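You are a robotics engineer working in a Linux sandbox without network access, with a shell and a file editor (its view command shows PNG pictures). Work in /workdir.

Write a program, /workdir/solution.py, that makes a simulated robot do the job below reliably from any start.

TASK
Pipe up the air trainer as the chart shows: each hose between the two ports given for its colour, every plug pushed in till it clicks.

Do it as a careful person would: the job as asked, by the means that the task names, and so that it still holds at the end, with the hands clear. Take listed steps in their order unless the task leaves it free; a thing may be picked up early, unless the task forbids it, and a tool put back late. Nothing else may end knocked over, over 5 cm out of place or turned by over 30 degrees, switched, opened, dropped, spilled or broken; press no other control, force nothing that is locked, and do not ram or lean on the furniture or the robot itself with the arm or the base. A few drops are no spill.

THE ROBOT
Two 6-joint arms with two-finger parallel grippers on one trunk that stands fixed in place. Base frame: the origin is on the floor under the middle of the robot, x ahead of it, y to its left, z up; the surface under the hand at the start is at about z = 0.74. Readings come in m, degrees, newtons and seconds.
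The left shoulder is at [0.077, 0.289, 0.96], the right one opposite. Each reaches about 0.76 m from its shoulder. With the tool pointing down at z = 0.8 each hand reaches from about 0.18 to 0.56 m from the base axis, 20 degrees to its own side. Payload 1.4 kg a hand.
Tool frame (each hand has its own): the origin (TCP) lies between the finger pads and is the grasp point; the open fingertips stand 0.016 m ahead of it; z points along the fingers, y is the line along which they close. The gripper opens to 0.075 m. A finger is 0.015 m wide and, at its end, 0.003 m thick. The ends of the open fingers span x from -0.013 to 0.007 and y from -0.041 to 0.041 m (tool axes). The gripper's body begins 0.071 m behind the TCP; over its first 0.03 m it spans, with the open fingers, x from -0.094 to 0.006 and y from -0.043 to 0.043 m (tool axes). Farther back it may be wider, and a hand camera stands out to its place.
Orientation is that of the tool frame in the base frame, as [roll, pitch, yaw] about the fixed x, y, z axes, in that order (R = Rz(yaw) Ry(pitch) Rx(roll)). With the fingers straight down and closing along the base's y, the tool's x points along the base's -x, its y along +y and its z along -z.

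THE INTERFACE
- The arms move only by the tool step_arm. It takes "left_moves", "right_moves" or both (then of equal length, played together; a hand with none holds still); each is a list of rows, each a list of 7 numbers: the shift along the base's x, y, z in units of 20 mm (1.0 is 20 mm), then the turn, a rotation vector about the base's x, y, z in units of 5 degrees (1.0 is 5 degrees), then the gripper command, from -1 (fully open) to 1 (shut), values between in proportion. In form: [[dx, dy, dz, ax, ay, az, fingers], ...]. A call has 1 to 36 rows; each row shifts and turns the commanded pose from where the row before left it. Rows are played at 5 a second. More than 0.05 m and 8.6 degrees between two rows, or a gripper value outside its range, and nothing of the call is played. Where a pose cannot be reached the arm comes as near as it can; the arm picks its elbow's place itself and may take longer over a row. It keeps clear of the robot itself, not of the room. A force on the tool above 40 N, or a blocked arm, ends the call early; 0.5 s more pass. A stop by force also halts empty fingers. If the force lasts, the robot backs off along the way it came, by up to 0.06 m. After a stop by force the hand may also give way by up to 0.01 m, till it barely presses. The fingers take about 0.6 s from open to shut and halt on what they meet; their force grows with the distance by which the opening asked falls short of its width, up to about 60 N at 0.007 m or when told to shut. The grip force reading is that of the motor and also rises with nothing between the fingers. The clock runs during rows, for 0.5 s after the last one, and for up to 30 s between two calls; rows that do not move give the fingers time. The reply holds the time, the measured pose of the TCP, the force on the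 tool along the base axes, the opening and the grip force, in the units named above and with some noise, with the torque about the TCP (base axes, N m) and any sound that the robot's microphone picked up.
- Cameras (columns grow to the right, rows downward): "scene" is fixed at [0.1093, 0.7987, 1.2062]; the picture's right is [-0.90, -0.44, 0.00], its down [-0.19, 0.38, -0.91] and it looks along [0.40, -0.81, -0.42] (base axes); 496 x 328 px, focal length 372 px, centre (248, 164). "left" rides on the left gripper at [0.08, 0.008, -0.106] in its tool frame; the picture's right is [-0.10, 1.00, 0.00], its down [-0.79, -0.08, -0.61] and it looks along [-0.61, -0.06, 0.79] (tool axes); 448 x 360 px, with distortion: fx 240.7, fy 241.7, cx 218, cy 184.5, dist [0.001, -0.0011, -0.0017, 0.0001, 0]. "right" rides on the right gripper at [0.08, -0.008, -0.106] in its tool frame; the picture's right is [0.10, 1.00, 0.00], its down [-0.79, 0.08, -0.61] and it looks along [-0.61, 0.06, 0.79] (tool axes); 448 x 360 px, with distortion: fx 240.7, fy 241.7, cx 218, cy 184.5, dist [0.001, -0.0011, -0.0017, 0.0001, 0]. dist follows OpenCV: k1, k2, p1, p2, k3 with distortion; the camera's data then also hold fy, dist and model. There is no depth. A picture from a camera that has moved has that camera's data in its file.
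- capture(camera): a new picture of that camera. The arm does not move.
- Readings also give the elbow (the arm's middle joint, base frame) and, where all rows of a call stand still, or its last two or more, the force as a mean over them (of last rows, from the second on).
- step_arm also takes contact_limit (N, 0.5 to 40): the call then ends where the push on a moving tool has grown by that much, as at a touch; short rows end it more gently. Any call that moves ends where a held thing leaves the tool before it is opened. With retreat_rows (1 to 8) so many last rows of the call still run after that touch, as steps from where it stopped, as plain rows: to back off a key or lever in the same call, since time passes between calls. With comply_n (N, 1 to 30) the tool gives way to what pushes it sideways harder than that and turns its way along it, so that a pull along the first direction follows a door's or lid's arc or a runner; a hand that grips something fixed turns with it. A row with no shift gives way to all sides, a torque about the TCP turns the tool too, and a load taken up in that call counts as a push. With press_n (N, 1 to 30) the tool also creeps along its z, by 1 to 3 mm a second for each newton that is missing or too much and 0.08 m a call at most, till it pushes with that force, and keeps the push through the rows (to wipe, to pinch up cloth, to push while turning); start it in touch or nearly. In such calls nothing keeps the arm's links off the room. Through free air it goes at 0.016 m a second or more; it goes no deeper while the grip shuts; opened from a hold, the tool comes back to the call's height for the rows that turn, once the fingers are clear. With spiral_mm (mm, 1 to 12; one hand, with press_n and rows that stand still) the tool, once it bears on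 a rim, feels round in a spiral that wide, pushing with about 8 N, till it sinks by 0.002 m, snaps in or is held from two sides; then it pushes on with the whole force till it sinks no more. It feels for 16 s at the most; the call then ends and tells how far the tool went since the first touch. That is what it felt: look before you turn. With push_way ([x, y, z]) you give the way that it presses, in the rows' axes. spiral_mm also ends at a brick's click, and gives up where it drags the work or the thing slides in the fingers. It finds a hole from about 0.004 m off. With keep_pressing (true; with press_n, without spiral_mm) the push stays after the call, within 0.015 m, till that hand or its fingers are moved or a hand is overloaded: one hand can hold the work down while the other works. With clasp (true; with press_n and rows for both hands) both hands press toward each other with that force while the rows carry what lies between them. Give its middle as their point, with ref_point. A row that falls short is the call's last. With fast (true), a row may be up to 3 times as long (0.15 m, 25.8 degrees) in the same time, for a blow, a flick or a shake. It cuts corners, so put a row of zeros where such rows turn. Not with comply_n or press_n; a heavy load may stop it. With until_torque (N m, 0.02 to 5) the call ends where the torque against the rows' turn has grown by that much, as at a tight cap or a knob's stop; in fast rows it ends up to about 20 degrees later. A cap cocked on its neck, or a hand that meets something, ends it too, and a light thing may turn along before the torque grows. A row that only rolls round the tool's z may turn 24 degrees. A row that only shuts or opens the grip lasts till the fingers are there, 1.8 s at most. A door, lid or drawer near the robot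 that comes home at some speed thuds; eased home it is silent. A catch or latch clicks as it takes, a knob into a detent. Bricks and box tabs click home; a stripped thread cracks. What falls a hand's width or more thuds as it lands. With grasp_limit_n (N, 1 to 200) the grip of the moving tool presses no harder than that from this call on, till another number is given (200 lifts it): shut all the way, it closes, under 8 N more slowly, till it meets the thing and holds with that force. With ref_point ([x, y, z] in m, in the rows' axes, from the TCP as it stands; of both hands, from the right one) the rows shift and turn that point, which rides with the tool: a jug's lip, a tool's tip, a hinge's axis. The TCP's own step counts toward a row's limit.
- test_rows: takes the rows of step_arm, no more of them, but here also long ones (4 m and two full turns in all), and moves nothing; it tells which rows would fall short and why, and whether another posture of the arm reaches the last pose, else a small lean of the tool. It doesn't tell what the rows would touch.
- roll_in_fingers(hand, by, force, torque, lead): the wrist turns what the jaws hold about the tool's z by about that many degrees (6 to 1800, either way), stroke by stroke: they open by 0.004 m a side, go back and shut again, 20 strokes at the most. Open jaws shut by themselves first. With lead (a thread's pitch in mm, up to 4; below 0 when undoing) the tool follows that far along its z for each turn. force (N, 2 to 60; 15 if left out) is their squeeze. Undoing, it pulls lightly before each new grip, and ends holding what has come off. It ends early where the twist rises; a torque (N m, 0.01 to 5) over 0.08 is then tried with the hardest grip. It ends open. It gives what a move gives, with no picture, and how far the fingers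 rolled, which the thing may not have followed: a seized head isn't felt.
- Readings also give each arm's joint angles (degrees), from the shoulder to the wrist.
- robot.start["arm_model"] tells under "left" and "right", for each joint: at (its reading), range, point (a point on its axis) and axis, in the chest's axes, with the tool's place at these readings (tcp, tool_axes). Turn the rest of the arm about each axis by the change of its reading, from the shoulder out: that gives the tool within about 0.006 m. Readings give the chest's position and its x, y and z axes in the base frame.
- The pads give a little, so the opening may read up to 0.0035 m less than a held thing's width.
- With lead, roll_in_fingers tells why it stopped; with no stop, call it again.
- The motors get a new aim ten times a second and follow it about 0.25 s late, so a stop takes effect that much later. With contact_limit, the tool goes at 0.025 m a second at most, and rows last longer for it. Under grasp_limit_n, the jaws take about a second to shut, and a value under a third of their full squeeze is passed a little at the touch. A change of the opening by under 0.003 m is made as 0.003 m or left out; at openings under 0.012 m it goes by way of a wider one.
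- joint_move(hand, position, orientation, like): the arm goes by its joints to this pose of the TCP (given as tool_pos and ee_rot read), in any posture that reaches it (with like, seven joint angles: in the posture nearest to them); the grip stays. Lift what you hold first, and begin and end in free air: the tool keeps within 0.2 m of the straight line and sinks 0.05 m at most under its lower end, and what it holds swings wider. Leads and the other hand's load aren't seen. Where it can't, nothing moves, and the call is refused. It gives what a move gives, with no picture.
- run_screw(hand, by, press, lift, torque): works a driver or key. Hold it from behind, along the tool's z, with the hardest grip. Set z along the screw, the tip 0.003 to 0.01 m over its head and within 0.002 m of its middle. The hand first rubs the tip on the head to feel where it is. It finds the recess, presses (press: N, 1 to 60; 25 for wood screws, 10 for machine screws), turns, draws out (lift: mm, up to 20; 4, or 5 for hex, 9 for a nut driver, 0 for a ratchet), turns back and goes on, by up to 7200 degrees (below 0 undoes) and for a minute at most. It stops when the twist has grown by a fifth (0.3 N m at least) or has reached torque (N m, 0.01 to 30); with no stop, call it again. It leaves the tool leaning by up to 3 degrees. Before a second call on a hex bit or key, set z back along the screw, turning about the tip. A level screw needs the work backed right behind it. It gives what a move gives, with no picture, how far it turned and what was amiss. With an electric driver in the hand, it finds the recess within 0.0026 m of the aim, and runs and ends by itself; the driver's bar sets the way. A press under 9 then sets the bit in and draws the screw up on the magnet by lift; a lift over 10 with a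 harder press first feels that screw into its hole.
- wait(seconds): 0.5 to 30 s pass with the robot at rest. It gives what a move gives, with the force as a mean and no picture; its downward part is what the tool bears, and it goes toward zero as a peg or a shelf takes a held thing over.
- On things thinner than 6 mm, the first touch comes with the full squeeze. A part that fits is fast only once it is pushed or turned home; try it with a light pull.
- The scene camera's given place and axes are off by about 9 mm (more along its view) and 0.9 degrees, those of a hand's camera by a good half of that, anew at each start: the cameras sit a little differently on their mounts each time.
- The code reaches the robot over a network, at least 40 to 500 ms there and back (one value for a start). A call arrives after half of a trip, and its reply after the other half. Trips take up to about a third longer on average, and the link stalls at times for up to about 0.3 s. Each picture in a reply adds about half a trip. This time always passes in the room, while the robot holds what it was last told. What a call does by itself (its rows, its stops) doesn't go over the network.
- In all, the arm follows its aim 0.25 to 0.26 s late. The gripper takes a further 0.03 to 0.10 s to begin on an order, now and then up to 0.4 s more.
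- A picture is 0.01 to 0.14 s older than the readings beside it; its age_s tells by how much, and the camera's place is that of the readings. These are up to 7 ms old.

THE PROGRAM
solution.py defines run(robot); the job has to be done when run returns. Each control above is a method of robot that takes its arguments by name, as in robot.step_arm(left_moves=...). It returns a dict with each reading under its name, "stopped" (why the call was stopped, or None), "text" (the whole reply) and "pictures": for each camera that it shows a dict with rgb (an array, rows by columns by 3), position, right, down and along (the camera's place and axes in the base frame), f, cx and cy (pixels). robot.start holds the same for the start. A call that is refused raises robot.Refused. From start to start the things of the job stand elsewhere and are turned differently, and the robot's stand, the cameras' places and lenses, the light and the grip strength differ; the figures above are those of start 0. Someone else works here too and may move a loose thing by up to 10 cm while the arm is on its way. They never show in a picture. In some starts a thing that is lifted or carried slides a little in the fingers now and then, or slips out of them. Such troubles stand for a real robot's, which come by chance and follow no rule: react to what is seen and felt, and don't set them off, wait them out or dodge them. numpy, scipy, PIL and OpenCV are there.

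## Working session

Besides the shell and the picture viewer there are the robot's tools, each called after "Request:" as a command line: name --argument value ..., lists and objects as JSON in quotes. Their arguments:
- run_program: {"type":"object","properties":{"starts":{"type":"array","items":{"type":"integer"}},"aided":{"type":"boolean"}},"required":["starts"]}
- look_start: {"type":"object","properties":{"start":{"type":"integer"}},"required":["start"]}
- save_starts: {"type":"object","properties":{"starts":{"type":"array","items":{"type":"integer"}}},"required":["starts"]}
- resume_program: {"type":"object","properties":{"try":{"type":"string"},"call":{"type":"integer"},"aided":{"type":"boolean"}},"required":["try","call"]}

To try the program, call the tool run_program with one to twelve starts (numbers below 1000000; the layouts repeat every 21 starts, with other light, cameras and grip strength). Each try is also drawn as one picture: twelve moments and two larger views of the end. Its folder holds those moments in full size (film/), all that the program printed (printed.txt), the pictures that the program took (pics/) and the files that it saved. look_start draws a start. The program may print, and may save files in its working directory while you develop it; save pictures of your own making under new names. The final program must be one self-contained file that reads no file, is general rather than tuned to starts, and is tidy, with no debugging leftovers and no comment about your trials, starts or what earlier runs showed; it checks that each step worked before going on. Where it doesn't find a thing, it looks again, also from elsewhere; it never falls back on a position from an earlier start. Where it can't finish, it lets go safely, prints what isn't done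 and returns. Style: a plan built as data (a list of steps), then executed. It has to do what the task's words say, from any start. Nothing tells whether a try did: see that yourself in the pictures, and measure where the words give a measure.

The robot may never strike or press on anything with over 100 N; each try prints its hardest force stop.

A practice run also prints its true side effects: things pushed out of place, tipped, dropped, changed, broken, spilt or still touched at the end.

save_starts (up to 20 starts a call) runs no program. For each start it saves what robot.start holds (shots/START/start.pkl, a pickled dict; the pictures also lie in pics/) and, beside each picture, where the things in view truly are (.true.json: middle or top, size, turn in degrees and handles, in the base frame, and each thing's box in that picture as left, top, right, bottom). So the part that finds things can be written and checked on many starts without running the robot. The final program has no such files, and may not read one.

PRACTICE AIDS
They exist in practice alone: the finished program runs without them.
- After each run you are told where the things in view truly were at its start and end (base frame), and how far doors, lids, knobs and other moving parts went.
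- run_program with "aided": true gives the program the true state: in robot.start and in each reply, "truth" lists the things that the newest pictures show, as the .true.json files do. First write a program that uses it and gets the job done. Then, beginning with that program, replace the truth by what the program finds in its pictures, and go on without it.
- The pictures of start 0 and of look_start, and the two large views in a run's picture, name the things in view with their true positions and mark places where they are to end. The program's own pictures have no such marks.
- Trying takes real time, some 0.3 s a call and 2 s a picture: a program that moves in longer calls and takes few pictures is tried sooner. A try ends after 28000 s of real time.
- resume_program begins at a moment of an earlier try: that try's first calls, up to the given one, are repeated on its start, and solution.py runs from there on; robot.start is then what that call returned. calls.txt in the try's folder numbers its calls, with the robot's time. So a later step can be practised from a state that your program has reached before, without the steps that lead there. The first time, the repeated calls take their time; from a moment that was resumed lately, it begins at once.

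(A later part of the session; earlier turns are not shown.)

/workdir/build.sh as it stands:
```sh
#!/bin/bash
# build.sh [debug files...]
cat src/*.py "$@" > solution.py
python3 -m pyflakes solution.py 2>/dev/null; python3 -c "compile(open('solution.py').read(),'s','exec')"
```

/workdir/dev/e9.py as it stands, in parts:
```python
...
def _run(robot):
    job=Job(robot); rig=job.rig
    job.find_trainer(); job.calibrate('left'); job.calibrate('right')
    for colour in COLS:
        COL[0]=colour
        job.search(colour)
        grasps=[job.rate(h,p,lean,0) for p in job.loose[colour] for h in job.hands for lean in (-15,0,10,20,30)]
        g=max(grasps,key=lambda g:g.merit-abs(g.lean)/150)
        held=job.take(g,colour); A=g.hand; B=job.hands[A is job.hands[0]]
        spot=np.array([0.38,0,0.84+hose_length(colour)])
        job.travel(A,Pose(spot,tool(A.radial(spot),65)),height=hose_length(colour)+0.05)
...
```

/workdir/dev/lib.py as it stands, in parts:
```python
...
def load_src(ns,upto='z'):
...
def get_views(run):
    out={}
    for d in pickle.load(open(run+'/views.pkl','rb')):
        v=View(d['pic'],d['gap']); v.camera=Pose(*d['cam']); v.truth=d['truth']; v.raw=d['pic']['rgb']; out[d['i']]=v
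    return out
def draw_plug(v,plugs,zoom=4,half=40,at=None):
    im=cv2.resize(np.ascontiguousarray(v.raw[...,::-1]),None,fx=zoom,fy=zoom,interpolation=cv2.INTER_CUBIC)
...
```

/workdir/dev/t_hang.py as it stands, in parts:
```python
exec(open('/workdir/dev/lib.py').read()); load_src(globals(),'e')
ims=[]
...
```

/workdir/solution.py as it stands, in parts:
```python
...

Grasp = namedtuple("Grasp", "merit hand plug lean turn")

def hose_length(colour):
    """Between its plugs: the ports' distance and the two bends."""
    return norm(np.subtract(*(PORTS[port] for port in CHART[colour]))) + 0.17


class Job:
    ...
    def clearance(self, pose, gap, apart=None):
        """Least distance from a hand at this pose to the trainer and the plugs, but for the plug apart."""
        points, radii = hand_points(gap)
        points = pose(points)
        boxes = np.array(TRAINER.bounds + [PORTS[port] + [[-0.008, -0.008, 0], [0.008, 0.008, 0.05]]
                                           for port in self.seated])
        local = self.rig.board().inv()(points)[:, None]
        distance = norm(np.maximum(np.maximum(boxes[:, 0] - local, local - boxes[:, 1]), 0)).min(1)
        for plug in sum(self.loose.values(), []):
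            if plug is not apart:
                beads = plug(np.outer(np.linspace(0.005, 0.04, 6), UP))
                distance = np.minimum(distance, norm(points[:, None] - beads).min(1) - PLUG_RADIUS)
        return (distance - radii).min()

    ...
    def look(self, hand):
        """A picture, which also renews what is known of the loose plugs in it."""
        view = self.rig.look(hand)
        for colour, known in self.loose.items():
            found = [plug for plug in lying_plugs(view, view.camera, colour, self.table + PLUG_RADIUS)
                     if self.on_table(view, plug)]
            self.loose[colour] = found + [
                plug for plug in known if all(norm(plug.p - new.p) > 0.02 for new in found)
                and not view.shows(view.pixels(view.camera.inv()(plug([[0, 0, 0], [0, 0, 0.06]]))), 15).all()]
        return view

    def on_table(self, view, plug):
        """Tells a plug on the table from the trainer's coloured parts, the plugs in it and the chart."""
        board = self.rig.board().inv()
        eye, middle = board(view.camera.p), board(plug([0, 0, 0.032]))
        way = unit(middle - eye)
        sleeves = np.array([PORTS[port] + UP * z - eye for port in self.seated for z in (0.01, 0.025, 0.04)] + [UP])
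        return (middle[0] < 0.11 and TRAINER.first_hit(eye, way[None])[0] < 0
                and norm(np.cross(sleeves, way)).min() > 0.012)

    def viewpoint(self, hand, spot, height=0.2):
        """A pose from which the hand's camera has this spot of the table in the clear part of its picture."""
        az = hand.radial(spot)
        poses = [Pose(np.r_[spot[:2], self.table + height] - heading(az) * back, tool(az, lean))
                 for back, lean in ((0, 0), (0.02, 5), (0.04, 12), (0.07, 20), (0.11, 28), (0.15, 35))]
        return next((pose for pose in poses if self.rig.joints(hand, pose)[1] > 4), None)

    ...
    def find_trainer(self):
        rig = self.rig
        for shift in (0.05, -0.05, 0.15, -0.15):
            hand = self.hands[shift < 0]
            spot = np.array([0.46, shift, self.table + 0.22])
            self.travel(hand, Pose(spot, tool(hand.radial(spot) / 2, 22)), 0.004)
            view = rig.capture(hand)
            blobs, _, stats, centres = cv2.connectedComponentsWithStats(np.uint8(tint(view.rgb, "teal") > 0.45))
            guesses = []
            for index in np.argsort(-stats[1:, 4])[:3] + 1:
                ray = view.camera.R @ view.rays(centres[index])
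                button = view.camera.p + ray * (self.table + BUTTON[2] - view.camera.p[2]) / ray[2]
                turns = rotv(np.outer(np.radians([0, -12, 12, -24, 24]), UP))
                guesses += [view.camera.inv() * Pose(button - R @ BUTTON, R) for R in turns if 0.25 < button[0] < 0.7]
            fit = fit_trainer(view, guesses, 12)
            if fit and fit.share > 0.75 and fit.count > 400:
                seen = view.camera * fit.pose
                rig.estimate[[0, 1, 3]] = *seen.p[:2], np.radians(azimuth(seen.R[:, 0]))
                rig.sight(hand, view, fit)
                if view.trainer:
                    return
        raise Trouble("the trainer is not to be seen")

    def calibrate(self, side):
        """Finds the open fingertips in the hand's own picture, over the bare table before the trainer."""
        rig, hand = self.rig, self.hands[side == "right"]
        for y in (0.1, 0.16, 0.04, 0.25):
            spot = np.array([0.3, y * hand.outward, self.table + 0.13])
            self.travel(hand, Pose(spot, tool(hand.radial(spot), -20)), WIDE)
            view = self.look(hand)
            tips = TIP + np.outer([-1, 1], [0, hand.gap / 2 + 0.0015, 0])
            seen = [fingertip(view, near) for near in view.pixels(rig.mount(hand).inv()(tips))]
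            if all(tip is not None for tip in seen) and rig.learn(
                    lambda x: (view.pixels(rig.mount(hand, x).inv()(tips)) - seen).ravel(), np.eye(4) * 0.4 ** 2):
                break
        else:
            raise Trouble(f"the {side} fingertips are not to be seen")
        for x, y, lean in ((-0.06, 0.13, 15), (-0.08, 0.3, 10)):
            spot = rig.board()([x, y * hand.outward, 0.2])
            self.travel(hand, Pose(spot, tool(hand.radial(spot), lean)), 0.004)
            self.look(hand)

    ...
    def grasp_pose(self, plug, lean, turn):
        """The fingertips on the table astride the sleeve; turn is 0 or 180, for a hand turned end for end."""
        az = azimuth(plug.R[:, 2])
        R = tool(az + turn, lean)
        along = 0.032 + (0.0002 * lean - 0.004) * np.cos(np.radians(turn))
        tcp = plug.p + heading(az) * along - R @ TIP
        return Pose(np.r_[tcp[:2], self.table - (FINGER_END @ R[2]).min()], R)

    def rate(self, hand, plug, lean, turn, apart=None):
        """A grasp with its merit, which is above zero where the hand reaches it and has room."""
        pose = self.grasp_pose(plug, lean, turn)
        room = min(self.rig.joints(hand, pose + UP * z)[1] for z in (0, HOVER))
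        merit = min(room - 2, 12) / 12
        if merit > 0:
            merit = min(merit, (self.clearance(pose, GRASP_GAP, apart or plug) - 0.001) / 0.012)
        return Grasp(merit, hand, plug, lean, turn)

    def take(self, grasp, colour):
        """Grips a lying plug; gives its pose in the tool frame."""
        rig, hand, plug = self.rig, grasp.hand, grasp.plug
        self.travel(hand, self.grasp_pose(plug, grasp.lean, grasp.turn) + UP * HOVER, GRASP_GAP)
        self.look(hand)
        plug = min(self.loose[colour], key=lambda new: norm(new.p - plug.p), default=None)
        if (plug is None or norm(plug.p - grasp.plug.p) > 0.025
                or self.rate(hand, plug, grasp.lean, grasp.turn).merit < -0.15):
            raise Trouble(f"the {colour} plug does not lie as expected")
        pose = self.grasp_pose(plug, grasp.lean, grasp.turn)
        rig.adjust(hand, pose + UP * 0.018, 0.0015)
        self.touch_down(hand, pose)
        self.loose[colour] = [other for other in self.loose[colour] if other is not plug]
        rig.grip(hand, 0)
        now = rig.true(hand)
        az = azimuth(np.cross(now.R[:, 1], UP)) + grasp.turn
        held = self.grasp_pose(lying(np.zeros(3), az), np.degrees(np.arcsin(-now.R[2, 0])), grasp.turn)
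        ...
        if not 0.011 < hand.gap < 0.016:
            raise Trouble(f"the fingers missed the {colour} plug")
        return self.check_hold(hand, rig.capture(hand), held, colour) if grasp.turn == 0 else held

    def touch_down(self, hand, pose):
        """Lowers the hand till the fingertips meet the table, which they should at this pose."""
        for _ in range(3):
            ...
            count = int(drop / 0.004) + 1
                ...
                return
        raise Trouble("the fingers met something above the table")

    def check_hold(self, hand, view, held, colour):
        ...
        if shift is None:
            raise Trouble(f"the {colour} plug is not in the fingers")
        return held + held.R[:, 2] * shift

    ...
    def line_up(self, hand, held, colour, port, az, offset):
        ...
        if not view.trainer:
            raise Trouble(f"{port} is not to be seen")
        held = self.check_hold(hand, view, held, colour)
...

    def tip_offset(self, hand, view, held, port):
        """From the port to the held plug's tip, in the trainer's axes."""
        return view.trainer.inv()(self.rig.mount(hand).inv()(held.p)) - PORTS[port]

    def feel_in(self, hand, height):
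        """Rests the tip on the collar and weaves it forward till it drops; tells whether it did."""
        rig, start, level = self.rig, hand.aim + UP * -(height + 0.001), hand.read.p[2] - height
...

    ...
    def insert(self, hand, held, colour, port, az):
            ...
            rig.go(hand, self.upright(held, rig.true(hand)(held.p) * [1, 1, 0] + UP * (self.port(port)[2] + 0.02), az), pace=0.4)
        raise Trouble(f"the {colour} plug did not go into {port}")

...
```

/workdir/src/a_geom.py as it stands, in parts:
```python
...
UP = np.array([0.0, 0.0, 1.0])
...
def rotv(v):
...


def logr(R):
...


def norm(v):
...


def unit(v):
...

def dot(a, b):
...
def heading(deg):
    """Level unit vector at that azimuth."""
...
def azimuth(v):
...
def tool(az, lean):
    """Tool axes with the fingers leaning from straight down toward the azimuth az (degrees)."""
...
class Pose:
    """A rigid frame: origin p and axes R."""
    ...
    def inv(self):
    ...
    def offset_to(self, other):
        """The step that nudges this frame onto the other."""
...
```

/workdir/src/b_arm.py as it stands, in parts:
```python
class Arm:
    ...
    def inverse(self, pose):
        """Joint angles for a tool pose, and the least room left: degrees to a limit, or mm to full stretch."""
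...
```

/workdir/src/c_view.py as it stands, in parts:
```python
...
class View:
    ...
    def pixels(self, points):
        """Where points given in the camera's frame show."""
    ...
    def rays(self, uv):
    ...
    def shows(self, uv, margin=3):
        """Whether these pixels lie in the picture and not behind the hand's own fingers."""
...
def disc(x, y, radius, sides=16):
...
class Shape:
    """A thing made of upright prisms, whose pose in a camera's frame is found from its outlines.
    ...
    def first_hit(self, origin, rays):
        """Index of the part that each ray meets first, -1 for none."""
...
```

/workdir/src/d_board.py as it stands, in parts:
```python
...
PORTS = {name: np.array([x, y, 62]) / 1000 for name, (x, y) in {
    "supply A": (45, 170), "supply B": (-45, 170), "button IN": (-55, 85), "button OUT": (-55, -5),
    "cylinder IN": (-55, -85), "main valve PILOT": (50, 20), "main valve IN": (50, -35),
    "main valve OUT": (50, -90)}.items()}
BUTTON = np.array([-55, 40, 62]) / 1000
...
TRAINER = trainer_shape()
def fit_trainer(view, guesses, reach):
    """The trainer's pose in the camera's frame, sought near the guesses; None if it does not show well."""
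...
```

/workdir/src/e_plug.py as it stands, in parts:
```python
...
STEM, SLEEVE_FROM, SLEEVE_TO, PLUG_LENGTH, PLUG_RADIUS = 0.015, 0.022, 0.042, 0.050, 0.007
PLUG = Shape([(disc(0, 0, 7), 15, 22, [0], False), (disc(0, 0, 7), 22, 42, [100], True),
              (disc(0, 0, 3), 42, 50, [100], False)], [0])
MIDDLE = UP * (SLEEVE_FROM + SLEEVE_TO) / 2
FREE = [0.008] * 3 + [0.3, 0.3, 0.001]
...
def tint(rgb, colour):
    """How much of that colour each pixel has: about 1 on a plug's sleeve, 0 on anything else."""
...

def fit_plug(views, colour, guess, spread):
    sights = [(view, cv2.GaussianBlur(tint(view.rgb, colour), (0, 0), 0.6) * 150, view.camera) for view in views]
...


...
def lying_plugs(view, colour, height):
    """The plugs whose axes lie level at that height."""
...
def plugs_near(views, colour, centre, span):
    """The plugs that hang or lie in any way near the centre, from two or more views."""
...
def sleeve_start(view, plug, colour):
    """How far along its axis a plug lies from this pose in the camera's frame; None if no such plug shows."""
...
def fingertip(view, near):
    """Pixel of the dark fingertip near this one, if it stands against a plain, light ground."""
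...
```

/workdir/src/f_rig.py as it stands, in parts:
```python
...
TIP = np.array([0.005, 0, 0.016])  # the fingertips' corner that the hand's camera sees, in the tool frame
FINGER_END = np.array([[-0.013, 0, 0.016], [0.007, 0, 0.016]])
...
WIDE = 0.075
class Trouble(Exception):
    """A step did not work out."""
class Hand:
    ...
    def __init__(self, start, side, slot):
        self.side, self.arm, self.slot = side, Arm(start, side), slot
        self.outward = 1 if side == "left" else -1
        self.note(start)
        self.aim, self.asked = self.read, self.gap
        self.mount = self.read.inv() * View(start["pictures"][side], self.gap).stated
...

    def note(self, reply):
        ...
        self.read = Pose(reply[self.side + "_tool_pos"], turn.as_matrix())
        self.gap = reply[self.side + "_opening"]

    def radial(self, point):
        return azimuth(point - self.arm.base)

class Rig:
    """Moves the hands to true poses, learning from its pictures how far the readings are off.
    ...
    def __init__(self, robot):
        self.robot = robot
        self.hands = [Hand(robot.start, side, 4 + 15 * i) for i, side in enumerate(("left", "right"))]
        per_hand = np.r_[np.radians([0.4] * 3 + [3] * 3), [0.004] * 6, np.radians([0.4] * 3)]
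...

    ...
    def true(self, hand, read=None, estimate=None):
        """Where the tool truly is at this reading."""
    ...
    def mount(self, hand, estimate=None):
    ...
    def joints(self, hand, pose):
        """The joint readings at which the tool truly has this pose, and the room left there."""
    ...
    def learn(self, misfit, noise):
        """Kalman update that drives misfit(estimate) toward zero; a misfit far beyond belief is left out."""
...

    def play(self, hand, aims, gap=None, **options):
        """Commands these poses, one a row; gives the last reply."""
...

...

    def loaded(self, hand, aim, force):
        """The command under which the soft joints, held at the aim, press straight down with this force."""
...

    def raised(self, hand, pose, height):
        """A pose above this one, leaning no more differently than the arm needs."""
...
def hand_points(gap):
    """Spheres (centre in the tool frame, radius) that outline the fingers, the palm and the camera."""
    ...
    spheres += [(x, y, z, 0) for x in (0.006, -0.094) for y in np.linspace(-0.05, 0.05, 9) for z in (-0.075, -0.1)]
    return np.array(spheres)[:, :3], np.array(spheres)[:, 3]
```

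View /workdir/tmp/m1.png

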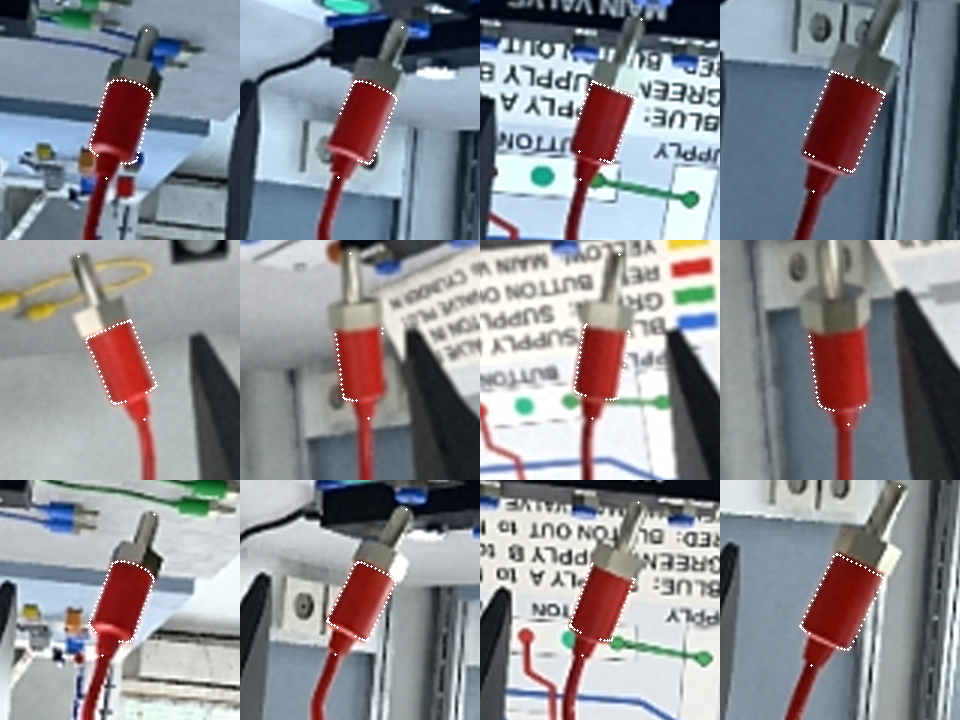

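```bash
cd /workdir; python3 - <<'E'
s=open('src/f_rig.py').read()
a=s.index("    def play(self"); b=s.index("    def loaded(self")
s=s[:a]+'''    def play(self, aims, **options):
        """Commands the hands to their lists of poses, one a row; tells whether all rows were played."""
        for first in range(0, max(map(len, aims.values())), 36):
            ways = {hand: [hand.aim] + poses[first:first + 36] for hand, poses in aims.items()}
            rows = {hand.side + "_moves": [
                np.r_[(b.p - a.p) / 0.02, np.degrees(logr(b.R @ a.R.T)) / 5, 1 - 2 * hand.asked / WIDE].tolist()
                for a, b in zip(way, way[1:])] for hand, way in ways.items()}
            reply = self.note(self.robot.step_arm(**rows, **options))
            short = reply["stopped"] or "out of reach" in reply["text"]
            for hand, way in ways.items():
                hand.aim = hand.read if short else way[-1]
                if "row's line" in reply["text"]:
                    line = unit(way[-1].p - way[0].p)
                    hand.aim = way[-1] + line * dot(hand.read.p - way[-1].p, line)
            if short:
                return False
        return True

    def note(self, reply):
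        for hand in self.hands:
            hand.note(reply)
        self.sounds += " ".join(line for line in reply["text"].splitlines() if line.startswith("heard"))
        return reply

    def wait(self, seconds):
        self.note(self.robot.wait(seconds=seconds))

    def rows(self, ways, pace):
        """Commanded poses on the joints' straight ways through these joint readings; eased when the pace is slow."""
        ways = {hand: np.array([hand.arm.inverse(hand.aim)[0], *way]) for hand, way in ways.items()}
        legs = len(next(iter(ways.values()))) - 1

        def poses(hand, times):
            return [hand.arm.forward(q) for q in
                    np.array([np.interp(times, range(legs + 1), joint) for joint in ways[hand].T]).T]

        fine, cost = np.linspace(0, legs, 12 * legs + 1), 1e-6
        for hand in ways:
            way = poses(hand, fine)
            steps = np.array([a.offset_to(b) for a, b in zip(way, way[1:])])
            cost = np.maximum(cost, np.maximum(norm(steps[:, :3]) / 0.045, norm(steps[:, 3:]) / np.radians(7.7)))
        done = np.linspace(0, 1, int(cost.sum() / pace) + 2)[1:]
        if pace < 0.65:
            done = done * done * (3 - 2 * done)
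        times = np.interp(done * cost.sum(), np.r_[0, cost.cumsum()], fine)
        return {hand: poses(hand, times) for hand in ways}

    def go(self, ways, pace=1.0):
        """Moves the hands together through their lists of true poses."""
        solved = {hand: [self.joints(hand, pose) for pose in poses] for hand, poses in ways.items()}
        if min(room for way in solved.values() for _, room in way) < 0:
            raise Trouble("a pose is out of reach")
        aims = self.rows({hand: [q for q, _ in way] for hand, way in solved.items()}, pace)
        if not self.play({hand: way + way[-1:] for hand, way in aims.items()}):
            raise Trouble("an arm was stopped on its way")

    def adjust(self, hand, pose, tolerance=0.001):
        """Moves straight to a true pose close by, taking up what the soft joints leave."""
        for _ in range(3):
            now = self.true(hand)
            shift, turn = pose.p - now.p, logr(pose.R @ now.R.T)
            if norm(shift) < tolerance and norm(turn) < 0.015:
                return
            count = int(max(norm(shift) / 0.012, norm(turn) / 0.07)) + 1
            aims = [Pose(hand.aim.p + shift * t, rotv(turn * t) @ hand.aim.R) for t in np.arange(1, count + 1) / count]
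            if not self.play({hand: aims + aims[-1:]}):
                raise Trouble("an arm was stopped while it was lining up")

    def grip(self, hand, gap):
        hand.asked, hand.held = gap, None
        self.play({hand: [hand.aim] * 3})

'''+s[b:]
s=s.replace("""        self.arm, self.slot""","""        self.arm, self.slot""")
s=s.replace("""        self.outward = 1 if side == "left" else -1
        self.note(start)""","""        self.outward = 1 if side == "left" else -1
        self.held = None  # the pose, in the tool frame, of the plug between the fingers
        self.note(start)""")
s=s.replace("""        self.gap = reply[self.side + "_opening"]
""","""        self.gap = reply[self.side + "_opening"]
        if self.gap < 0.009:
            self.held = None
""")
s=s.replace("""        self.robot = robot
        self.hands =""","""        self.robot, self.sounds = robot, ""
        self.hands =""")
s=s.replace("""    return np.array(spheres)[:, :3], np.array(spheres)[:, 3]""","""    spheres += [(-0.044, 0, z, 0.045) for z in (-0.125, -0.166)]
    return np.array(spheres)[:, :3], np.array(spheres)[:, 3]


def hands_apart(one, other):
    \"\"\"Least distance between two hands at these poses.\"\"\"
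    points, radii = hand_points(0.03)
    return (norm(one(points)[:, None] - other(points)) - radii - radii[:, None]).min()""")
open('src/f_rig.py','w').write(s)

s=open('src/e_plug.py').read()
s=s.replace("PLUG = Shape([(disc(0, 0, 7), 15, 22, [0], False), (disc(0, 0, 7), 22, 42, [100], True),","PLUG = Shape([(disc(0, 0, 7), 15, 22, [0], False), (disc(0, 0, 6.8), 22, 42, [100], True),")
s=s.replace("def fit_plug(",'''def in_fingers(angle, ahead, along):
    """The pose of a held plug in the tool frame.

    Its axis makes that angle with the fingers and passes so far ahead of the TCP, so far along from its tip.
    """
    R = tool(0, angle).T
    return Pose(R @ [ahead, 0, -along], R)


def angle_of(held):
    return np.degrees(np.arctan2(-held.R[0, 2], -held.R[2, 2]))


def squeezed(held):
    """Where a plug between the fingers comes to lie when they shut."""
    R = tool(0, angle_of(held)).T
    return Pose(held(MIDDLE) * [1, 0, 1] - R @ MIDDLE, R)


def upright(held, tip, az):
    """The tool pose, pointing toward az, that holds the plug upright with its tip here."""
    return Pose(tip, rotv(UP * np.radians(az))) * held.inv()


def fit_plug(''')
open('src/e_plug.py','w').write(s)
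E
cat > src/g_job.py <<'E'

# ---------------------------------------------------------------- the job

# The chart: each hose's two ports in the order of plugging, with the hand that has the easier way to each.
CHART = {"red": {"main valve PILOT": "left", "button OUT": "right"},
         "blue": {"main valve IN": "right", "supply A": "left"},
         "yellow": {"main valve OUT": "right", "cylinder IN": "left"},
         "green": {"button IN": "right", "supply B": "left"}}
GRASP_GAP = 0.030
HOVER = 0.045  # of the fingertips over a lying plug, for a last look
TRAVEL = 0.22  # height over the table for moves across it
INWARD = 52  # how far the hands turn toward each other when they work together

Grasp = namedtuple("Grasp", "merit hand plug lean turn")


def hose_length(colour):
    """Between its plugs: the ports' distance and the two bends."""
    return norm(np.subtract(*(PORTS[port] for port in CHART[colour]))) + 0.17


def ready(hand):
    """Whether the hand holds a plug in a way that lets it plug it in."""
    return hand.held is not None and 20 < angle_of(hand.held) < 68


class Job:
    def __init__(self, robot):
        self.rig = Rig(robot)
        self.hands = self.rig.hands
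        self.seated = {}
        self.loose = {colour: [] for colour in CHART}

    @property
    def table(self):
        return self.rig.estimate[2]

    def port(self, name):
        return self.rig.board()(PORTS[name])

    def other(self, hand):
        return self.hands[hand is self.hands[0]]

    def open_ports(self, colour):
        return [port for port in CHART[colour] if port not in self.seated]

    # ------------------------------------------------------------ room to move

    def clearance(self, pose, gap, apart=None):
        """Least distance from a hand at this pose to the trainer and the plugs, but for the plug apart."""
        points, radii = hand_points(gap)
        points = pose(points)
        boxes = np.array(TRAINER.bounds + [PORTS[port] + [[-0.008, -0.008, 0], [0.008, 0.008, 0.07]]
                                           for port in self.seated])
        local = self.rig.board().inv()(points)[:, None]
        distance = norm(np.maximum(np.maximum(boxes[:, 0] - local, local - boxes[:, 1]), 0)).min(1)
        for plug in sum(self.loose.values(), []):
            if plug is not apart:
                beads = plug(np.outer(np.linspace(0.005, 0.04, 6), UP))
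                distance = np.minimum(distance, norm(points[:, None] - beads).min(1) - PLUG_RADIUS)
        return (distance - radii).min()

    def travel(self, hand, pose, gap):
        """Takes an empty hand to a true pose; the other hand makes way first."""
        other = self.other(hand)
        if other.held is None and other.read.p[1] * other.outward < 0.3 and norm(other.read.p - pose.p) < 0.6:
            self.park(other)
        self.cross(hand, pose, gap)

    def cross(self, hand, pose, gap):
        """Up, across and down; the fingers move only once they are clear."""
        rig, now = self.rig, self.rig.true(hand)
        way = [rig.raised(hand, end, self.table + TRAVEL) for end in (now, pose)] + [pose]
        if now.p[2] < self.table + 0.15:
            lift = now + UP * 0.03
            rig.go({hand: [lift] * bool(rig.joints(hand, lift)[1] > 0) + [way.pop(0)]})
        hand.asked = gap
        rig.go({hand: way})

    def park(self, hand):
        spot = hand.arm.base + [0.24, 0.06 * hand.outward, 0]
        self.cross(hand, Pose(np.r_[spot[:2], self.table + 0.26], tool(hand.radial(spot), 20)), 0.02)

    # ------------------------------------------------------------ looking

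    def look(self, hand):
        """A picture, which also renews what is known of the loose plugs in it."""
        view = self.rig.look(hand)
        for colour, known in self.loose.items():
            found = [plug for plug in lying_plugs(view, colour, self.table + PLUG_RADIUS) if self.on_table(view, plug)]
            self.loose[colour] = found + [
                plug for plug in known if all(norm(plug.p - new.p) > 0.02 for new in found)
                and not view.shows(view.pixels(view.camera.inv()(plug([[0, 0, 0], [0, 0, 0.06]]))), 15).all()]
        return view

    def on_table(self, view, plug):
        """Tells a plug on the table from the trainer's coloured parts, the plugs in it and the chart."""
        board = self.rig.board().inv()
        eye, middle = board(view.camera.p), board(plug(MIDDLE))
        way = unit(middle - eye)
        sleeves = np.array([PORTS[port] + UP * z - eye for port in self.seated for z in (0.01, 0.025, 0.04)] + [UP])
        return (middle[0] < 0.11 and TRAINER.first_hit(eye, way[None])[0] < 0
                and norm(np.cross(sleeves, way)).min() > 0.012)

    def viewpoint(self, hand, spot):
        """A pose from which the hand's camera has this spot of the table in the clear part of its picture."""
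        az = hand.radial(spot)
        poses = [Pose(np.r_[spot[:2], self.table + 0.2] - heading(az) * back, tool(az, lean))
                 for back, lean in ((0, 0), (0.02, 5), (0.04, 12), (0.07, 20), (0.11, 28), (0.15, 35))]
        return next((pose for pose in poses if self.rig.joints(hand, pose)[1] > 4), None)

    def search(self, colour):
        """Looks over the table till a plug of that colour is found that a hand can take."""
        board = self.rig.board()
        spots = [board([x, y * side, 0]) for x, y in ((-0.12, 0.36), (0.02, 0.33), (-0.06, 0.5), (-0.2, 0.15))
                 for side in (1, -1)]
        for spot in spots:
            if self.grasps(colour):
                return
            hand = min(self.hands, key=lambda hand: norm(spot - hand.arm.base))
            pose = self.viewpoint(hand, spot)
            if pose:
                self.travel(hand, pose, 0.004)
                self.look(hand)
        if not self.grasps(colour):
            raise Trouble(f"no {colour} plug is to be seen that a hand can take")

    def find_trainer(self):
        rig = self.rig
        for shift in (0.05, -0.05, 0.15, -0.15):
            hand = self.hands[shift < 0]
            spot = np.array([0.46, shift, self.table + 0.22])
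            self.travel(hand, Pose(spot, tool(hand.radial(spot) / 2, 22)), 0.004)
            view = rig.capture(hand)
            blobs, _, stats, centres = cv2.connectedComponentsWithStats(np.uint8(tint(view.rgb, "teal") > 0.45))
            guesses = []
            for index in np.argsort(-stats[1:, 4])[:3] + 1:
                ray = view.camera.R @ view.rays(centres[index])
                button = view.camera.p + ray * (self.table + BUTTON[2] - view.camera.p[2]) / ray[2]
                turns = rotv(np.outer(np.radians([0, -12, 12, -24, 24]), UP))
                guesses += [view.camera.inv() * Pose(button - R @ BUTTON, R) for R in turns if 0.25 < button[0] < 0.7]
            fit = fit_trainer(view, guesses, 12)
            if fit and fit.share > 0.75 and fit.count > 400:
                seen = view.camera * fit.pose
                rig.estimate[[0, 1, 3]] = *seen.p[:2], np.radians(azimuth(seen.R[:, 0]))
                rig.sight(hand, view, fit)
                if view.trainer:
                    return
        raise Trouble("the trainer is not to be seen")

    def calibrate(self, side):
        """Finds the open fingertips in the hand's own picture, over the bare table before the trainer."""
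        rig, hand = self.rig, self.hands[side == "right"]
        for y in (0.16, 0.1, 0.22, 0.28):
            spot = np.array([0.3, y * hand.outward, self.table + 0.12])
            self.travel(hand, Pose(spot, tool(hand.radial(spot), -15)), WIDE)
            view = self.look(hand)
            tips = TIP + np.outer([-1, 1], [0, hand.gap / 2 + 0.0015, 0])
            seen = [fingertip(view, near) for near in view.pixels(rig.mount(hand).inv()(tips))]
            if all(tip is not None for tip in seen) and rig.learn(
                    lambda x: (view.pixels(rig.mount(hand, x).inv()(tips)) - seen).ravel(), np.eye(4) * 0.4 ** 2):
                break
        else:
            raise Trouble(f"the {side} fingertips are not to be seen")
        for x, y, lean in ((-0.06, 0.13, 15), (-0.06, 0.33, 12)):
            spot = rig.board()([x, y * hand.outward, 0.2])
            self.travel(hand, Pose(spot, tool(hand.radial(spot), lean)), 0.004)
            self.look(hand)

    # ------------------------------------------------------------ taking a hose from the table

    def grasp_pose(self, plug, lean, turn):
        """The fingertips on the table astride the sleeve; turn is 0 or 180, for a hand turned end for end."""
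        az = azimuth(plug.R[:, 2])
        R = tool(az + turn, lean)
        tcp = plug(MIDDLE) - R @ FINGER_END.mean(0)
        return Pose(np.r_[tcp[:2], self.table - (FINGER_END @ R[2]).min()], R)

    def rate(self, hand, plug, lean, turn):
        """A grasp with its merit, which is above zero where the hand reaches it and has room."""
        pose = self.grasp_pose(plug, lean, turn)
        room = min(self.rig.joints(hand, pose + UP * z)[1] for z in (0, HOVER))
        merit = min(room - 2, 12) / 12
        if merit > 0:
            merit = min(merit, (self.clearance(pose, GRASP_GAP, plug) - 0.001) / 0.012)
        return Grasp(merit, hand, plug, lean, turn)

    def grasps(self, colour):
        """The ways to take a lying plug of that colour, best first."""
        grasps = [self.rate(hand, plug, lean, turn) for plug in self.loose[colour] for hand in self.hands
                  for lean in (-20, -10, 0, 10, 20, 30) for turn in (0, 180)]
        return sorted((g for g in grasps if g.merit > 0), key=lambda g: g.lean / 100 + g.turn / 200 - g.merit)

    def pick_up(self, colour):
        if not self.open_ports(colour) or any(hand.held for hand in self.hands):
            return
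        self.search(colour)
        rig, (_, hand, known, lean, turn) = self.rig, self.grasps(colour)[0]
        self.travel(hand, self.grasp_pose(known, lean, turn) + UP * HOVER, GRASP_GAP)
        self.look(hand)
        plug = min(self.loose[colour], key=lambda new: norm(new.p - known.p), default=None)
        if plug is None or norm(plug.p - known.p) > 0.025 or self.rate(hand, plug, lean, turn).merit < -0.15:
            raise Trouble(f"the {colour} plug does not lie as expected")
        pose = self.grasp_pose(plug, lean, turn)
        rig.adjust(hand, pose + UP * 0.018, 0.0015)
        self.touch_down(hand, pose)
        self.loose[colour] = []
        self.close_on(hand, plug, colour)
        now = rig.true(hand)
        high = self.holding_pose(hand, colour)
        spot = np.r_[now.p[:2], high.p[2]]
        spot += (hand.arm.base - spot) * [1, 1, 0] * max(0, 1 - 0.4 / norm((spot - hand.arm.base)[:2]))
        rig.go({hand: [rig.raised(hand, now, now.p[2] + 0.04), Pose(spot, tool(hand.radial(spot), 70))]}, 0.6)

    def touch_down(self, hand, pose):
        """Lowers the hand till the fingertips meet the table, which they should at this pose."""
        for _ in range(3):
            drop = self.rig.true(hand).p[2] - pose.p[2] + 0.006
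            count = int(drop / 0.004) + 1
            self.rig.play({hand: [hand.aim + UP * -drop * (k + 1) / count for k in range(count)]}, contact_limit=7)
            if self.rig.true(hand).p[2] < pose.p[2] + 0.004:
                return
        raise Trouble("the fingers met something above the table")

    def close_on(self, hand, plug, colour):
        held = squeezed(self.rig.true(hand).inv() * plug)
        self.rig.grip(hand, 0)
        if not 0.011 < hand.gap < 0.017:
            self.rig.grip(hand, GRASP_GAP)
            raise Trouble(f"the fingers missed the {colour} plug")
        hand.held = held

    def check_hold(self, hand, view, colour):
        """Puts the held plug's pose right along its axis by the picture."""
        shift = hand.held and sleeve_start(view, self.rig.mount(hand).inv() * hand.held, colour)
        if shift is None:
            raise Trouble(f"the {colour} plug is not in the fingers")
        hand.held += hand.held.R[:, 2] * shift

    # ------------------------------------------------------------ taking a hanging plug

    def hang_spot(self):
        """Where a plug is made to hang: before the trainer, between the hands."""
        return np.array([self.rig.estimate[0] - 0.16, 0, self.table + 0.145])

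    def holding_pose(self, hand, colour):
        """The pose from which the hose's other plug hangs at the spot."""
        az = -INWARD * hand.outward
        R = tool(az, 70)
        drop = hose_length(colour) - 0.01 - 0.05 * (R @ hand.held.R)[2, 2]
        return Pose(self.hang_spot() + UP * drop - heading(az) * 0.04, R)

    def abreast(self):
        """Both hands side by side, each with its plug."""
        spots = [self.hang_spot() + [0, 0.07 * hand.outward, 0.12] for hand in self.hands]
        return {hand: [Pose(spot, tool(-INWARD * hand.outward, 60))] for hand, spot in zip(self.hands, spots)}

    def hand_over(self, colour):
        """Gives each hand a plug, held ready for plugging in: each in turn takes the one that hangs from the other."""
        for _ in range(3):
            if len(self.open_ports(colour)) < 2 or all(map(ready, self.hands)):
                return
            holder = max(self.hands, key=lambda hand: ready(hand) + (hand.held is not None))
            taker = self.other(holder)
            if holder.held is None:
                raise Trouble(f"the {colour} hose was dropped")
            if taker.held:
                self.let_hang(holder, taker, colour)
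            else:
                self.rig.go({holder: [self.holding_pose(holder, colour)]}, 0.4)
            self.take_hanging(taker, colour)
        raise Trouble(f"the {colour} plugs cannot be taken the right way")

    def let_hang(self, holder, hand, colour):
        """The holder rises while the hand lowers its plug to where it will hang, and lets go of it there."""
        rig, ways, az = self.rig, self.abreast(), -(INWARD + 20) * hand.outward
        R = tool(az, np.clip(angle_of(hand.held), 60, 80))
        ways[holder].append(self.holding_pose(holder, colour))
        ways[hand].append(Pose(self.hang_spot() + UP * 0.005 - R @ hand.held(MIDDLE), R))
        rig.go(ways, 0.6)
        rig.grip(hand, WIDE)
        rig.go({hand: [rig.true(hand) + heading(az) * -0.05]}, 0.6)

    def watch(self, hand, spot, azimuths):
        """A picture of a spot from the side, from the first of these azimuths that leaves the hand room."""
        rig = self.rig
        for az in azimuths:
            for lean in (48, 40, 56):
                R = tool(-az * hand.outward, lean)
                pose = Pose(spot - R @ [0.018, 0, 0.12], R)
                if rig.joints(hand, pose)[1] > 5 and hands_apart(pose, rig.true(self.other(hand))) > 0.035:
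                    hand.asked = 0.004
                    rig.go({hand: [pose]})
                    return rig.look(hand)
        raise Trouble("there is no room to look at the hanging plug")

    def at_rest(self, hand, view, colour):
        """A picture like this one, taken once nothing of that colour swings in it any more."""
        for _ in range(12):
            self.rig.wait(0.5)
            before, view = view, self.rig.capture(hand)
            change = cv2.GaussianBlur(tint(view.rgb, colour) - tint(before.rgb, colour), (0, 0), 2.5)
            if np.abs(change).max() < 0.2:
                break
            self.rig.wait(1.5)
        return view

    def side_grasp(self, hand, plug):
        """The best tool pose for taking a hanging plug: within reach, and with the palm clear of the hose above."""
        rig, options = self.rig, []
        hose = plug([0, 0, 0.07]) + UP * 0.075
        for az in np.arange(-10.0, 101, 5):
            forward = unit(np.cross(heading(90 - az * hand.outward), plug.R[:, 2]))
            frame = Pose(plug.p, np.c_[forward, np.cross(plug.R[:, 2], forward), plug.R[:, 2]])
            for angle in (52, 58, 64):
                pose = frame * in_fingers(angle, 0.009, 0.037).inv()
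                back = pose + forward * -0.05
                room = min(rig.joints(hand, each)[1] for each in (pose, back))
                if room > 4 and hands_apart(pose, rig.true(self.other(hand))) > 0.025:
                    palm = dot(hose - pose([-0.094, 0, -0.071]), forward)
                    aside = abs(dot(hose - pose.p, pose.R[:, 1]))
                    options.append((max(0, 0.008 - palm) / 0.002 + aside / 0.02 + (angle - 52) / 10
                                    + abs(az - 50) / 80 + max(0, 12 - room) / 6, pose, back))
        if not options:
            raise Trouble("the hanging plug cannot be reached")
        return min(options, key=lambda option: option[0])[1:]

    def take_hanging(self, hand, colour):
        rig, spot = self.rig, self.hang_spot()
        views = [self.at_rest(hand, self.watch(hand, spot, (80, 70, 90)), colour), self.watch(hand, spot, (20, 30, 40))]
        plug = next(iter(plugs_near(views, colour, spot, (0.08, 0.08, 0.07))), None)
        if plug is None:
            raise Trouble(f"the hanging {colour} plug is not to be seen")
        pose, back = self.side_grasp(hand, plug)
        hand.asked = 0.065
        rig.go({hand: [Pose(back.p + unit(back.p - pose.p) * 0.02 + UP * 0.03, back.R), back]}, 0.8)
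        moved = fit_plug(views + [rig.look(hand)], colour, plug, FREE)
        if moved is None:
            raise Trouble(f"the hanging {colour} plug has moved")
        rig.adjust(hand, pose + (moved(MIDDLE) - plug(MIDDLE)), 0.0015)
        self.close_on(hand, moved, colour)
        self.check_hold(hand, rig.capture(hand), colour)

    # ------------------------------------------------------------ plugging in

    def approach(self, hand, port):
        """The azimuth from which the hand has most room at this port."""
        options = []
        for az in np.arange(-80.0, 81, 4):
            pose = upright(hand.held, self.port(port) - UP * 0.01, az)
            room = min(self.rig.joints(hand, pose + UP * z)[1] for z in (0, 0.1))
            free = min(self.clearance(pose + UP * z, GRASP_GAP) for z in (0.012, 0.03)) if room > 8 else 0
            if free > 0.003:
                options.append((min(free, 0.022) / 0.022 - abs(az + 40 * hand.outward) / 150, az))
        if not options:
            raise Trouble(f"the {hand.side} hand has no room at {port}")
        return max(options)[1]

    def standby(self, hand, busy, colour):
        """Where a hand waits with its plug while the other one works at this pose."""
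        options = []
        for way in range(100, 181, 10):
            for az in (25, 40, 55):
                tip = busy.p + heading(way * hand.outward) * min(0.15, hose_length(colour) - 0.13) + UP * 0.03
                pose = upright(hand.held, tip, -az * hand.outward)
                if self.rig.joints(hand, pose)[1] > 6:
                    options.append((min(self.clearance(pose + UP * -0.03, 0.02), 0.05)
                                    + min(hands_apart(pose, busy), 0.07), pose))
        if not options:
            raise Trouble(f"the {hand.side} hand cannot follow")
        return max(options, key=lambda option: option[0])[1]

    def plug_in(self, colour, port):
        if port in self.seated:
            return
        rig, hand = self.rig, self.hands[CHART[colour][port] == "right"]
        other = self.other(hand)
        if not ready(hand):
            raise Trouble(f"the {colour} plug is not held ready")
        az = self.approach(hand, port)
        hover = upright(hand.held, self.port(port) + UP * 0.028 - heading(az) * 0.0035, az)
        if other.held:
            ways = self.abreast()
            standby = self.standby(other, hover + UP * -0.02, colour)
            ways[hand] += [hover + UP * 0.11, hover]
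            ways[other] += [standby + UP * 0.08, standby]
        else:
            self.park(other)
            ways = {hand: [hover + UP * 0.05, hover]}
        rig.go(ways, 0.6)
        self.insert(hand, colour, port, az)
        self.seated[port] = colour
        rig.grip(hand, GRASP_GAP)
        now = rig.true(hand)
        rig.go({hand: [now + UP * 0.02, rig.raised(hand, now + heading(az) * -0.04, now.p[2] + 0.11)]}, 0.7)

    def line_up(self, hand, colour, port, az, offset):
        """Brings the plug's tip to an offset from the port."""
        view = self.rig.look(hand)
        self.check_hold(hand, view, colour)
        self.rig.adjust(hand, upright(hand.held, self.port(port) + offset, az))
        return view.trainer

    def tip_offset(self, hand, view, port):
        """From the port to the held plug's tip, in the trainer's axes."""
        return view.trainer.inv()(self.rig.mount(hand).inv()(hand.held.p)) - PORTS[port]

    def feel_in(self, hand, height, az):
        """Rests the tip on the collar and weaves it forward till it drops; tells whether it did."""
        rig, start, level = self.rig, hand.aim + UP * -(height + 0.001), hand.read.p[2] - height
        forward, sideways = tool(az, 60)[:, 2], heading(az + 90)
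        rig.play({hand: [start, rig.loaded(hand, start, 1)]})
        for first in range(0, 48, 12):
            if hand.read.p[2] < level - 0.003:
                return True
            weave = [start + forward * 0.0003 * k + sideways * 0.006 * np.sin(k * np.pi / 2)
                     for k in range(first + 1, first + 13)]
            if not rig.play({hand: [rig.loaded(hand, aim, 1) for aim in weave]}):
                break
        return hand.read.p[2] < level - 0.003

    def push(self, hand, R, forces):
        """Pushes straight down with each force in turn, till the plug clicks; tells whether it did."""
        rig = self.rig
        for force in forces:
            if "snap" in rig.sounds:
                break
            aim = rig.loaded(hand, Pose(hand.read.p - UP * 0.002, R), force)
            aims = rig.rows({hand: [hand.arm.inverse(aim)[0]]}, 0.3)[hand]
            if not rig.play({hand: aims + [aim + R[:, 1] * w for w in (0.004, -0.004, 0)]}):
                break
        rig.play(rig.rows({hand: [hand.arm.inverse(Pose(hand.read.p, R))[0]]}, 0.6))
        return "snap" in rig.sounds

    def steepen(self, hand, colour, port, az):
        """Takes the plug, which stands in its port, again with steeper fingers: they can push harder."""
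        rig = self.rig
        plug = Pose(np.r_[self.port(port)[:2], self.port(port)[2] - 0.009], np.eye(3))
        poses = [upright(in_fingers(angle, 0.004, 0.04), plug.p, az) for angle in (22, 26, 30, 35, 40)]
        pose = next((pose for pose in poses if rig.joints(hand, pose)[1] > 8), poses[-1])
        rig.grip(hand, 0.026)
        rig.adjust(hand, pose, 0.0015)
        self.close_on(hand, plug, colour)

    def insert(self, hand, colour, port, az):
        rig, forward = self.rig, heading(az)
        for short in (0.0035, 0.007, 0):
            self.line_up(hand, colour, port, az, UP * 0.008 - forward * short)
            if not self.line_up(hand, colour, port, az, UP * 0.003 - forward * short):
                raise Trouble(f"{port} is not to be seen")
            rig.sounds, R = "", hand.aim.R
            if self.feel_in(hand, (rig.true(hand)(hand.held.p) - self.port(port))[2], az):
                view = rig.look(hand)
                if view.trainer and norm(self.tip_offset(hand, view, port)[:2]) < 0.006:
                    if self.push(hand, R, (6, 12)):
                        return
                    for _ in range(3):
                        self.steepen(hand, colour, port, az)
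                        if self.push(hand, hand.aim.R, (10, 16, 22, 28, 34)):
                            return
                    break
            tip = rig.true(hand)(hand.held.p)
            rig.go({hand: [upright(hand.held, np.r_[tip[:2], self.port(port)[2] + 0.02], az)]}, 0.4)
        raise Trouble(f"the {colour} plug did not go into {port}")

    def finish(self):
        for hand in self.hands:
            self.park(hand)


# Stages of steps. A step that is done already passes at once, so a stage that meets trouble is begun again.
PLAN = [[("find_trainer",)], [("calibrate", "left")], [("calibrate", "right")],
        *([("pick_up", colour), ("hand_over", colour), *(("plug_in", colour, port) for port in ports)]
          for colour, ports in CHART.items()),
        [("finish",)]]


def run(robot):
    job = Job(robot)
    for stage in PLAN:
        for attempt in range(6):
            try:
                for name, *arguments in stage:
                    getattr(job, name)(*arguments)
                break
            except (Trouble, robot.Refused) as trouble:
                print(trouble)
E
cat > dev/debug.py <<'E'


# ---- development wrapper
import pickle, time, traceback, functools, sys
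class Spy:
    def __init__(s, robot):
        s.r, s.start, s.Refused = robot, robot.start, robot.Refused
        s.log = [('start', {}, robot.start)]; s.t = robot.start.get('t'); s.truth = robot.start.get('truth') or []; s.t0 = time.time(); s.last=robot.start
    def __getattr__(s, name):
        def call(**kw):
            try: r = getattr(s.r, name)(**kw)
            except s.Refused as e:
                say('   REFUSED', str(e)[:200]); raise
            s.log.append((name, kw, r))
            if 't' in r: s.t = r['t']; s.last=r
            if r.get('truth'): s.truth = r['truth']
            h = [l for l in r['text'].split('\n') if 'heard' in l or 'out of reach' in l]
            if h or (r.get('stopped') and 'contact_limit' not in kw): say('   !', sys._getframe(2).f_code.co_name, [x[:150] for x in h], (r.get('stopped') or '')[:150])
            if len(s.log) > MAXCALLS: raise KeyboardInterrupt
            return r
        return call
MAXCALLS = 1200
FAILS = []; MAXFAILS = 3
SPY = None
OUT = []; VIEWS = []
def say(*a):
    OUT.append('%d %.0fs ' % (len(SPY.log) - 1, SPY.t) + ' '.join(str(x) for x in a))
def fmt(x):
    if isinstance(x, Hand): return x.side
    if isinstance(x, Grasp): return 'G(%.2f %s %s lean %d turn %d)' % (x.merit, x.hand.side, fmt(x.plug), x.lean, x.turn)
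    if isinstance(x, Pose): return 'P(%.0f %.0f %.0f az%.0f el%.0f)' % (*(x.p * 1e3), azimuth(x.R[:, 2]), np.degrees(np.arccos(abs(x.R[2,2])-1e-12)))
    if isinstance(x, dict): return '{' + ' '.join(fmt(k) + ':' + fmt(v) for k, v in x.items()) + '}'
    if isinstance(x, np.ndarray) and x.ndim == 1: return str((x * 1e3).round(1).tolist())
    if isinstance(x, np.ndarray): return 'R'
    if isinstance(x, View): return ''
    if isinstance(x, float): return '%.4g' % x
    if isinstance(x, (list, tuple)): return '[' + ' '.join(fmt(v) for v in x) + ']'
    return str(x)
COL = ['red']
def plugs():
    return ' '.join('<%s t%s>' % (' '.join('%.0f' % (c * 1e3) for c in t['centre']), t.get('tilt')) for t in SPY.truth if t['name'] == COL[0] + ' hose plug')
def holds(job):
    out=[]
    for h in job.hands:
        if h.held:
            p=job.rig.true(h)*h.held
            out.append('%s(%s t%.0f a%.0f g%.1f)'%(h.side[0].upper(),' '.join('%.0f'%c for c in p([0,0,.025])*1e3),np.degrees(np.arccos(np.clip(p.R[2,2],-1,1))),angle_of(h.held),h.gap*1e3))
    return ' '.join(out)
TOP = {step[0] for stage in PLAN for step in stage}
def trace(cls, name, before=False):
    f = getattr(cls, name, None)
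    if f is None: return
    @functools.wraps(f)
    def g(self, *a, **k):
        if name in TOP and a and a[0] in CHART: COL[0] = a[0]
        if before: say('>', name, *[fmt(x) for x in a])
        try: r = f(self, *a, **k)
        except Trouble as e:
            say('X', name, e, holds(self), plugs())
            if name in TOP and sys._getframe(1).f_code.co_name == 'run':
                FAILS.append('%s: %s' % (name, e))
                if len(FAILS) >= MAXFAILS: raise KeyboardInterrupt
            raise
        say('<', name, '' if before else fmt([x for x in a if isinstance(x,(Hand,str))]), '=', fmt(r), holds(self), plugs())
        return r
    setattr(cls, name, g)
for n in TOP | set('take_hanging let_hang insert'.split()): trace(Job, n, True)
for n in 'feel_in push tip_offset approach standby steepen close_on side_grasp at_rest line_up'.split(): trace(Job, n)
_sight = Rig.sight
def sight(self, hand, view, fit):
    c = view.camera; _sight(self, hand, view, fit); d = c.offset_to(view.camera); e = view.camera.offset_to(self.board() * fit.pose.inv())
    say('  sight', hand.side, '%.2f %d' % (fit.share, fit.count), 'ok' if view.trainer else 'REJECTED', fmt(d[:3]), np.degrees(d[3:]).round(1), 'left', fmt(e[:3]), np.degrees(e[3:]).round(1))
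Rig.sight = sight
_capture = Rig.capture
def capture(self, hand):
    v = _capture(self, hand); VIEWS.append((len(SPY.log) - 1, hand.side, v, SPY.log[-1][2], hand.held, self.mount(hand), self.board(), sys._getframe(1).f_code.co_name + '<' + sys._getframe(2).f_code.co_name, COL[0])); return v
Rig.capture = capture
_play = Rig.play
def play(self, aims, **o):
    r = _play(self, aims, **o)
    caller = sys._getframe(1).f_code.co_name
    hand = next(iter(aims))
    if caller in ('push', 'feel_in', 'touch_down'): say('    ', caller, fmt(self.true(hand).p), 'F', SPY.last[hand.side + '_contact_force'], plugs())
    return r
Rig.play = play
_run = run
def run(robot):
    global SPY
    SPY = Spy(robot)
    try:
        _run(SPY)
    except KeyboardInterrupt:
        say('limit')
    except Exception:
        say(traceback.format_exc()); print(OUT[-1][-600:])
    finally:
        say('real %.0f' % (time.time() - SPY.t0))
        open('trace.txt', 'w').write('\n'.join(OUT) + '\n')
        pr = lambda p: p and (p.p, p.R)
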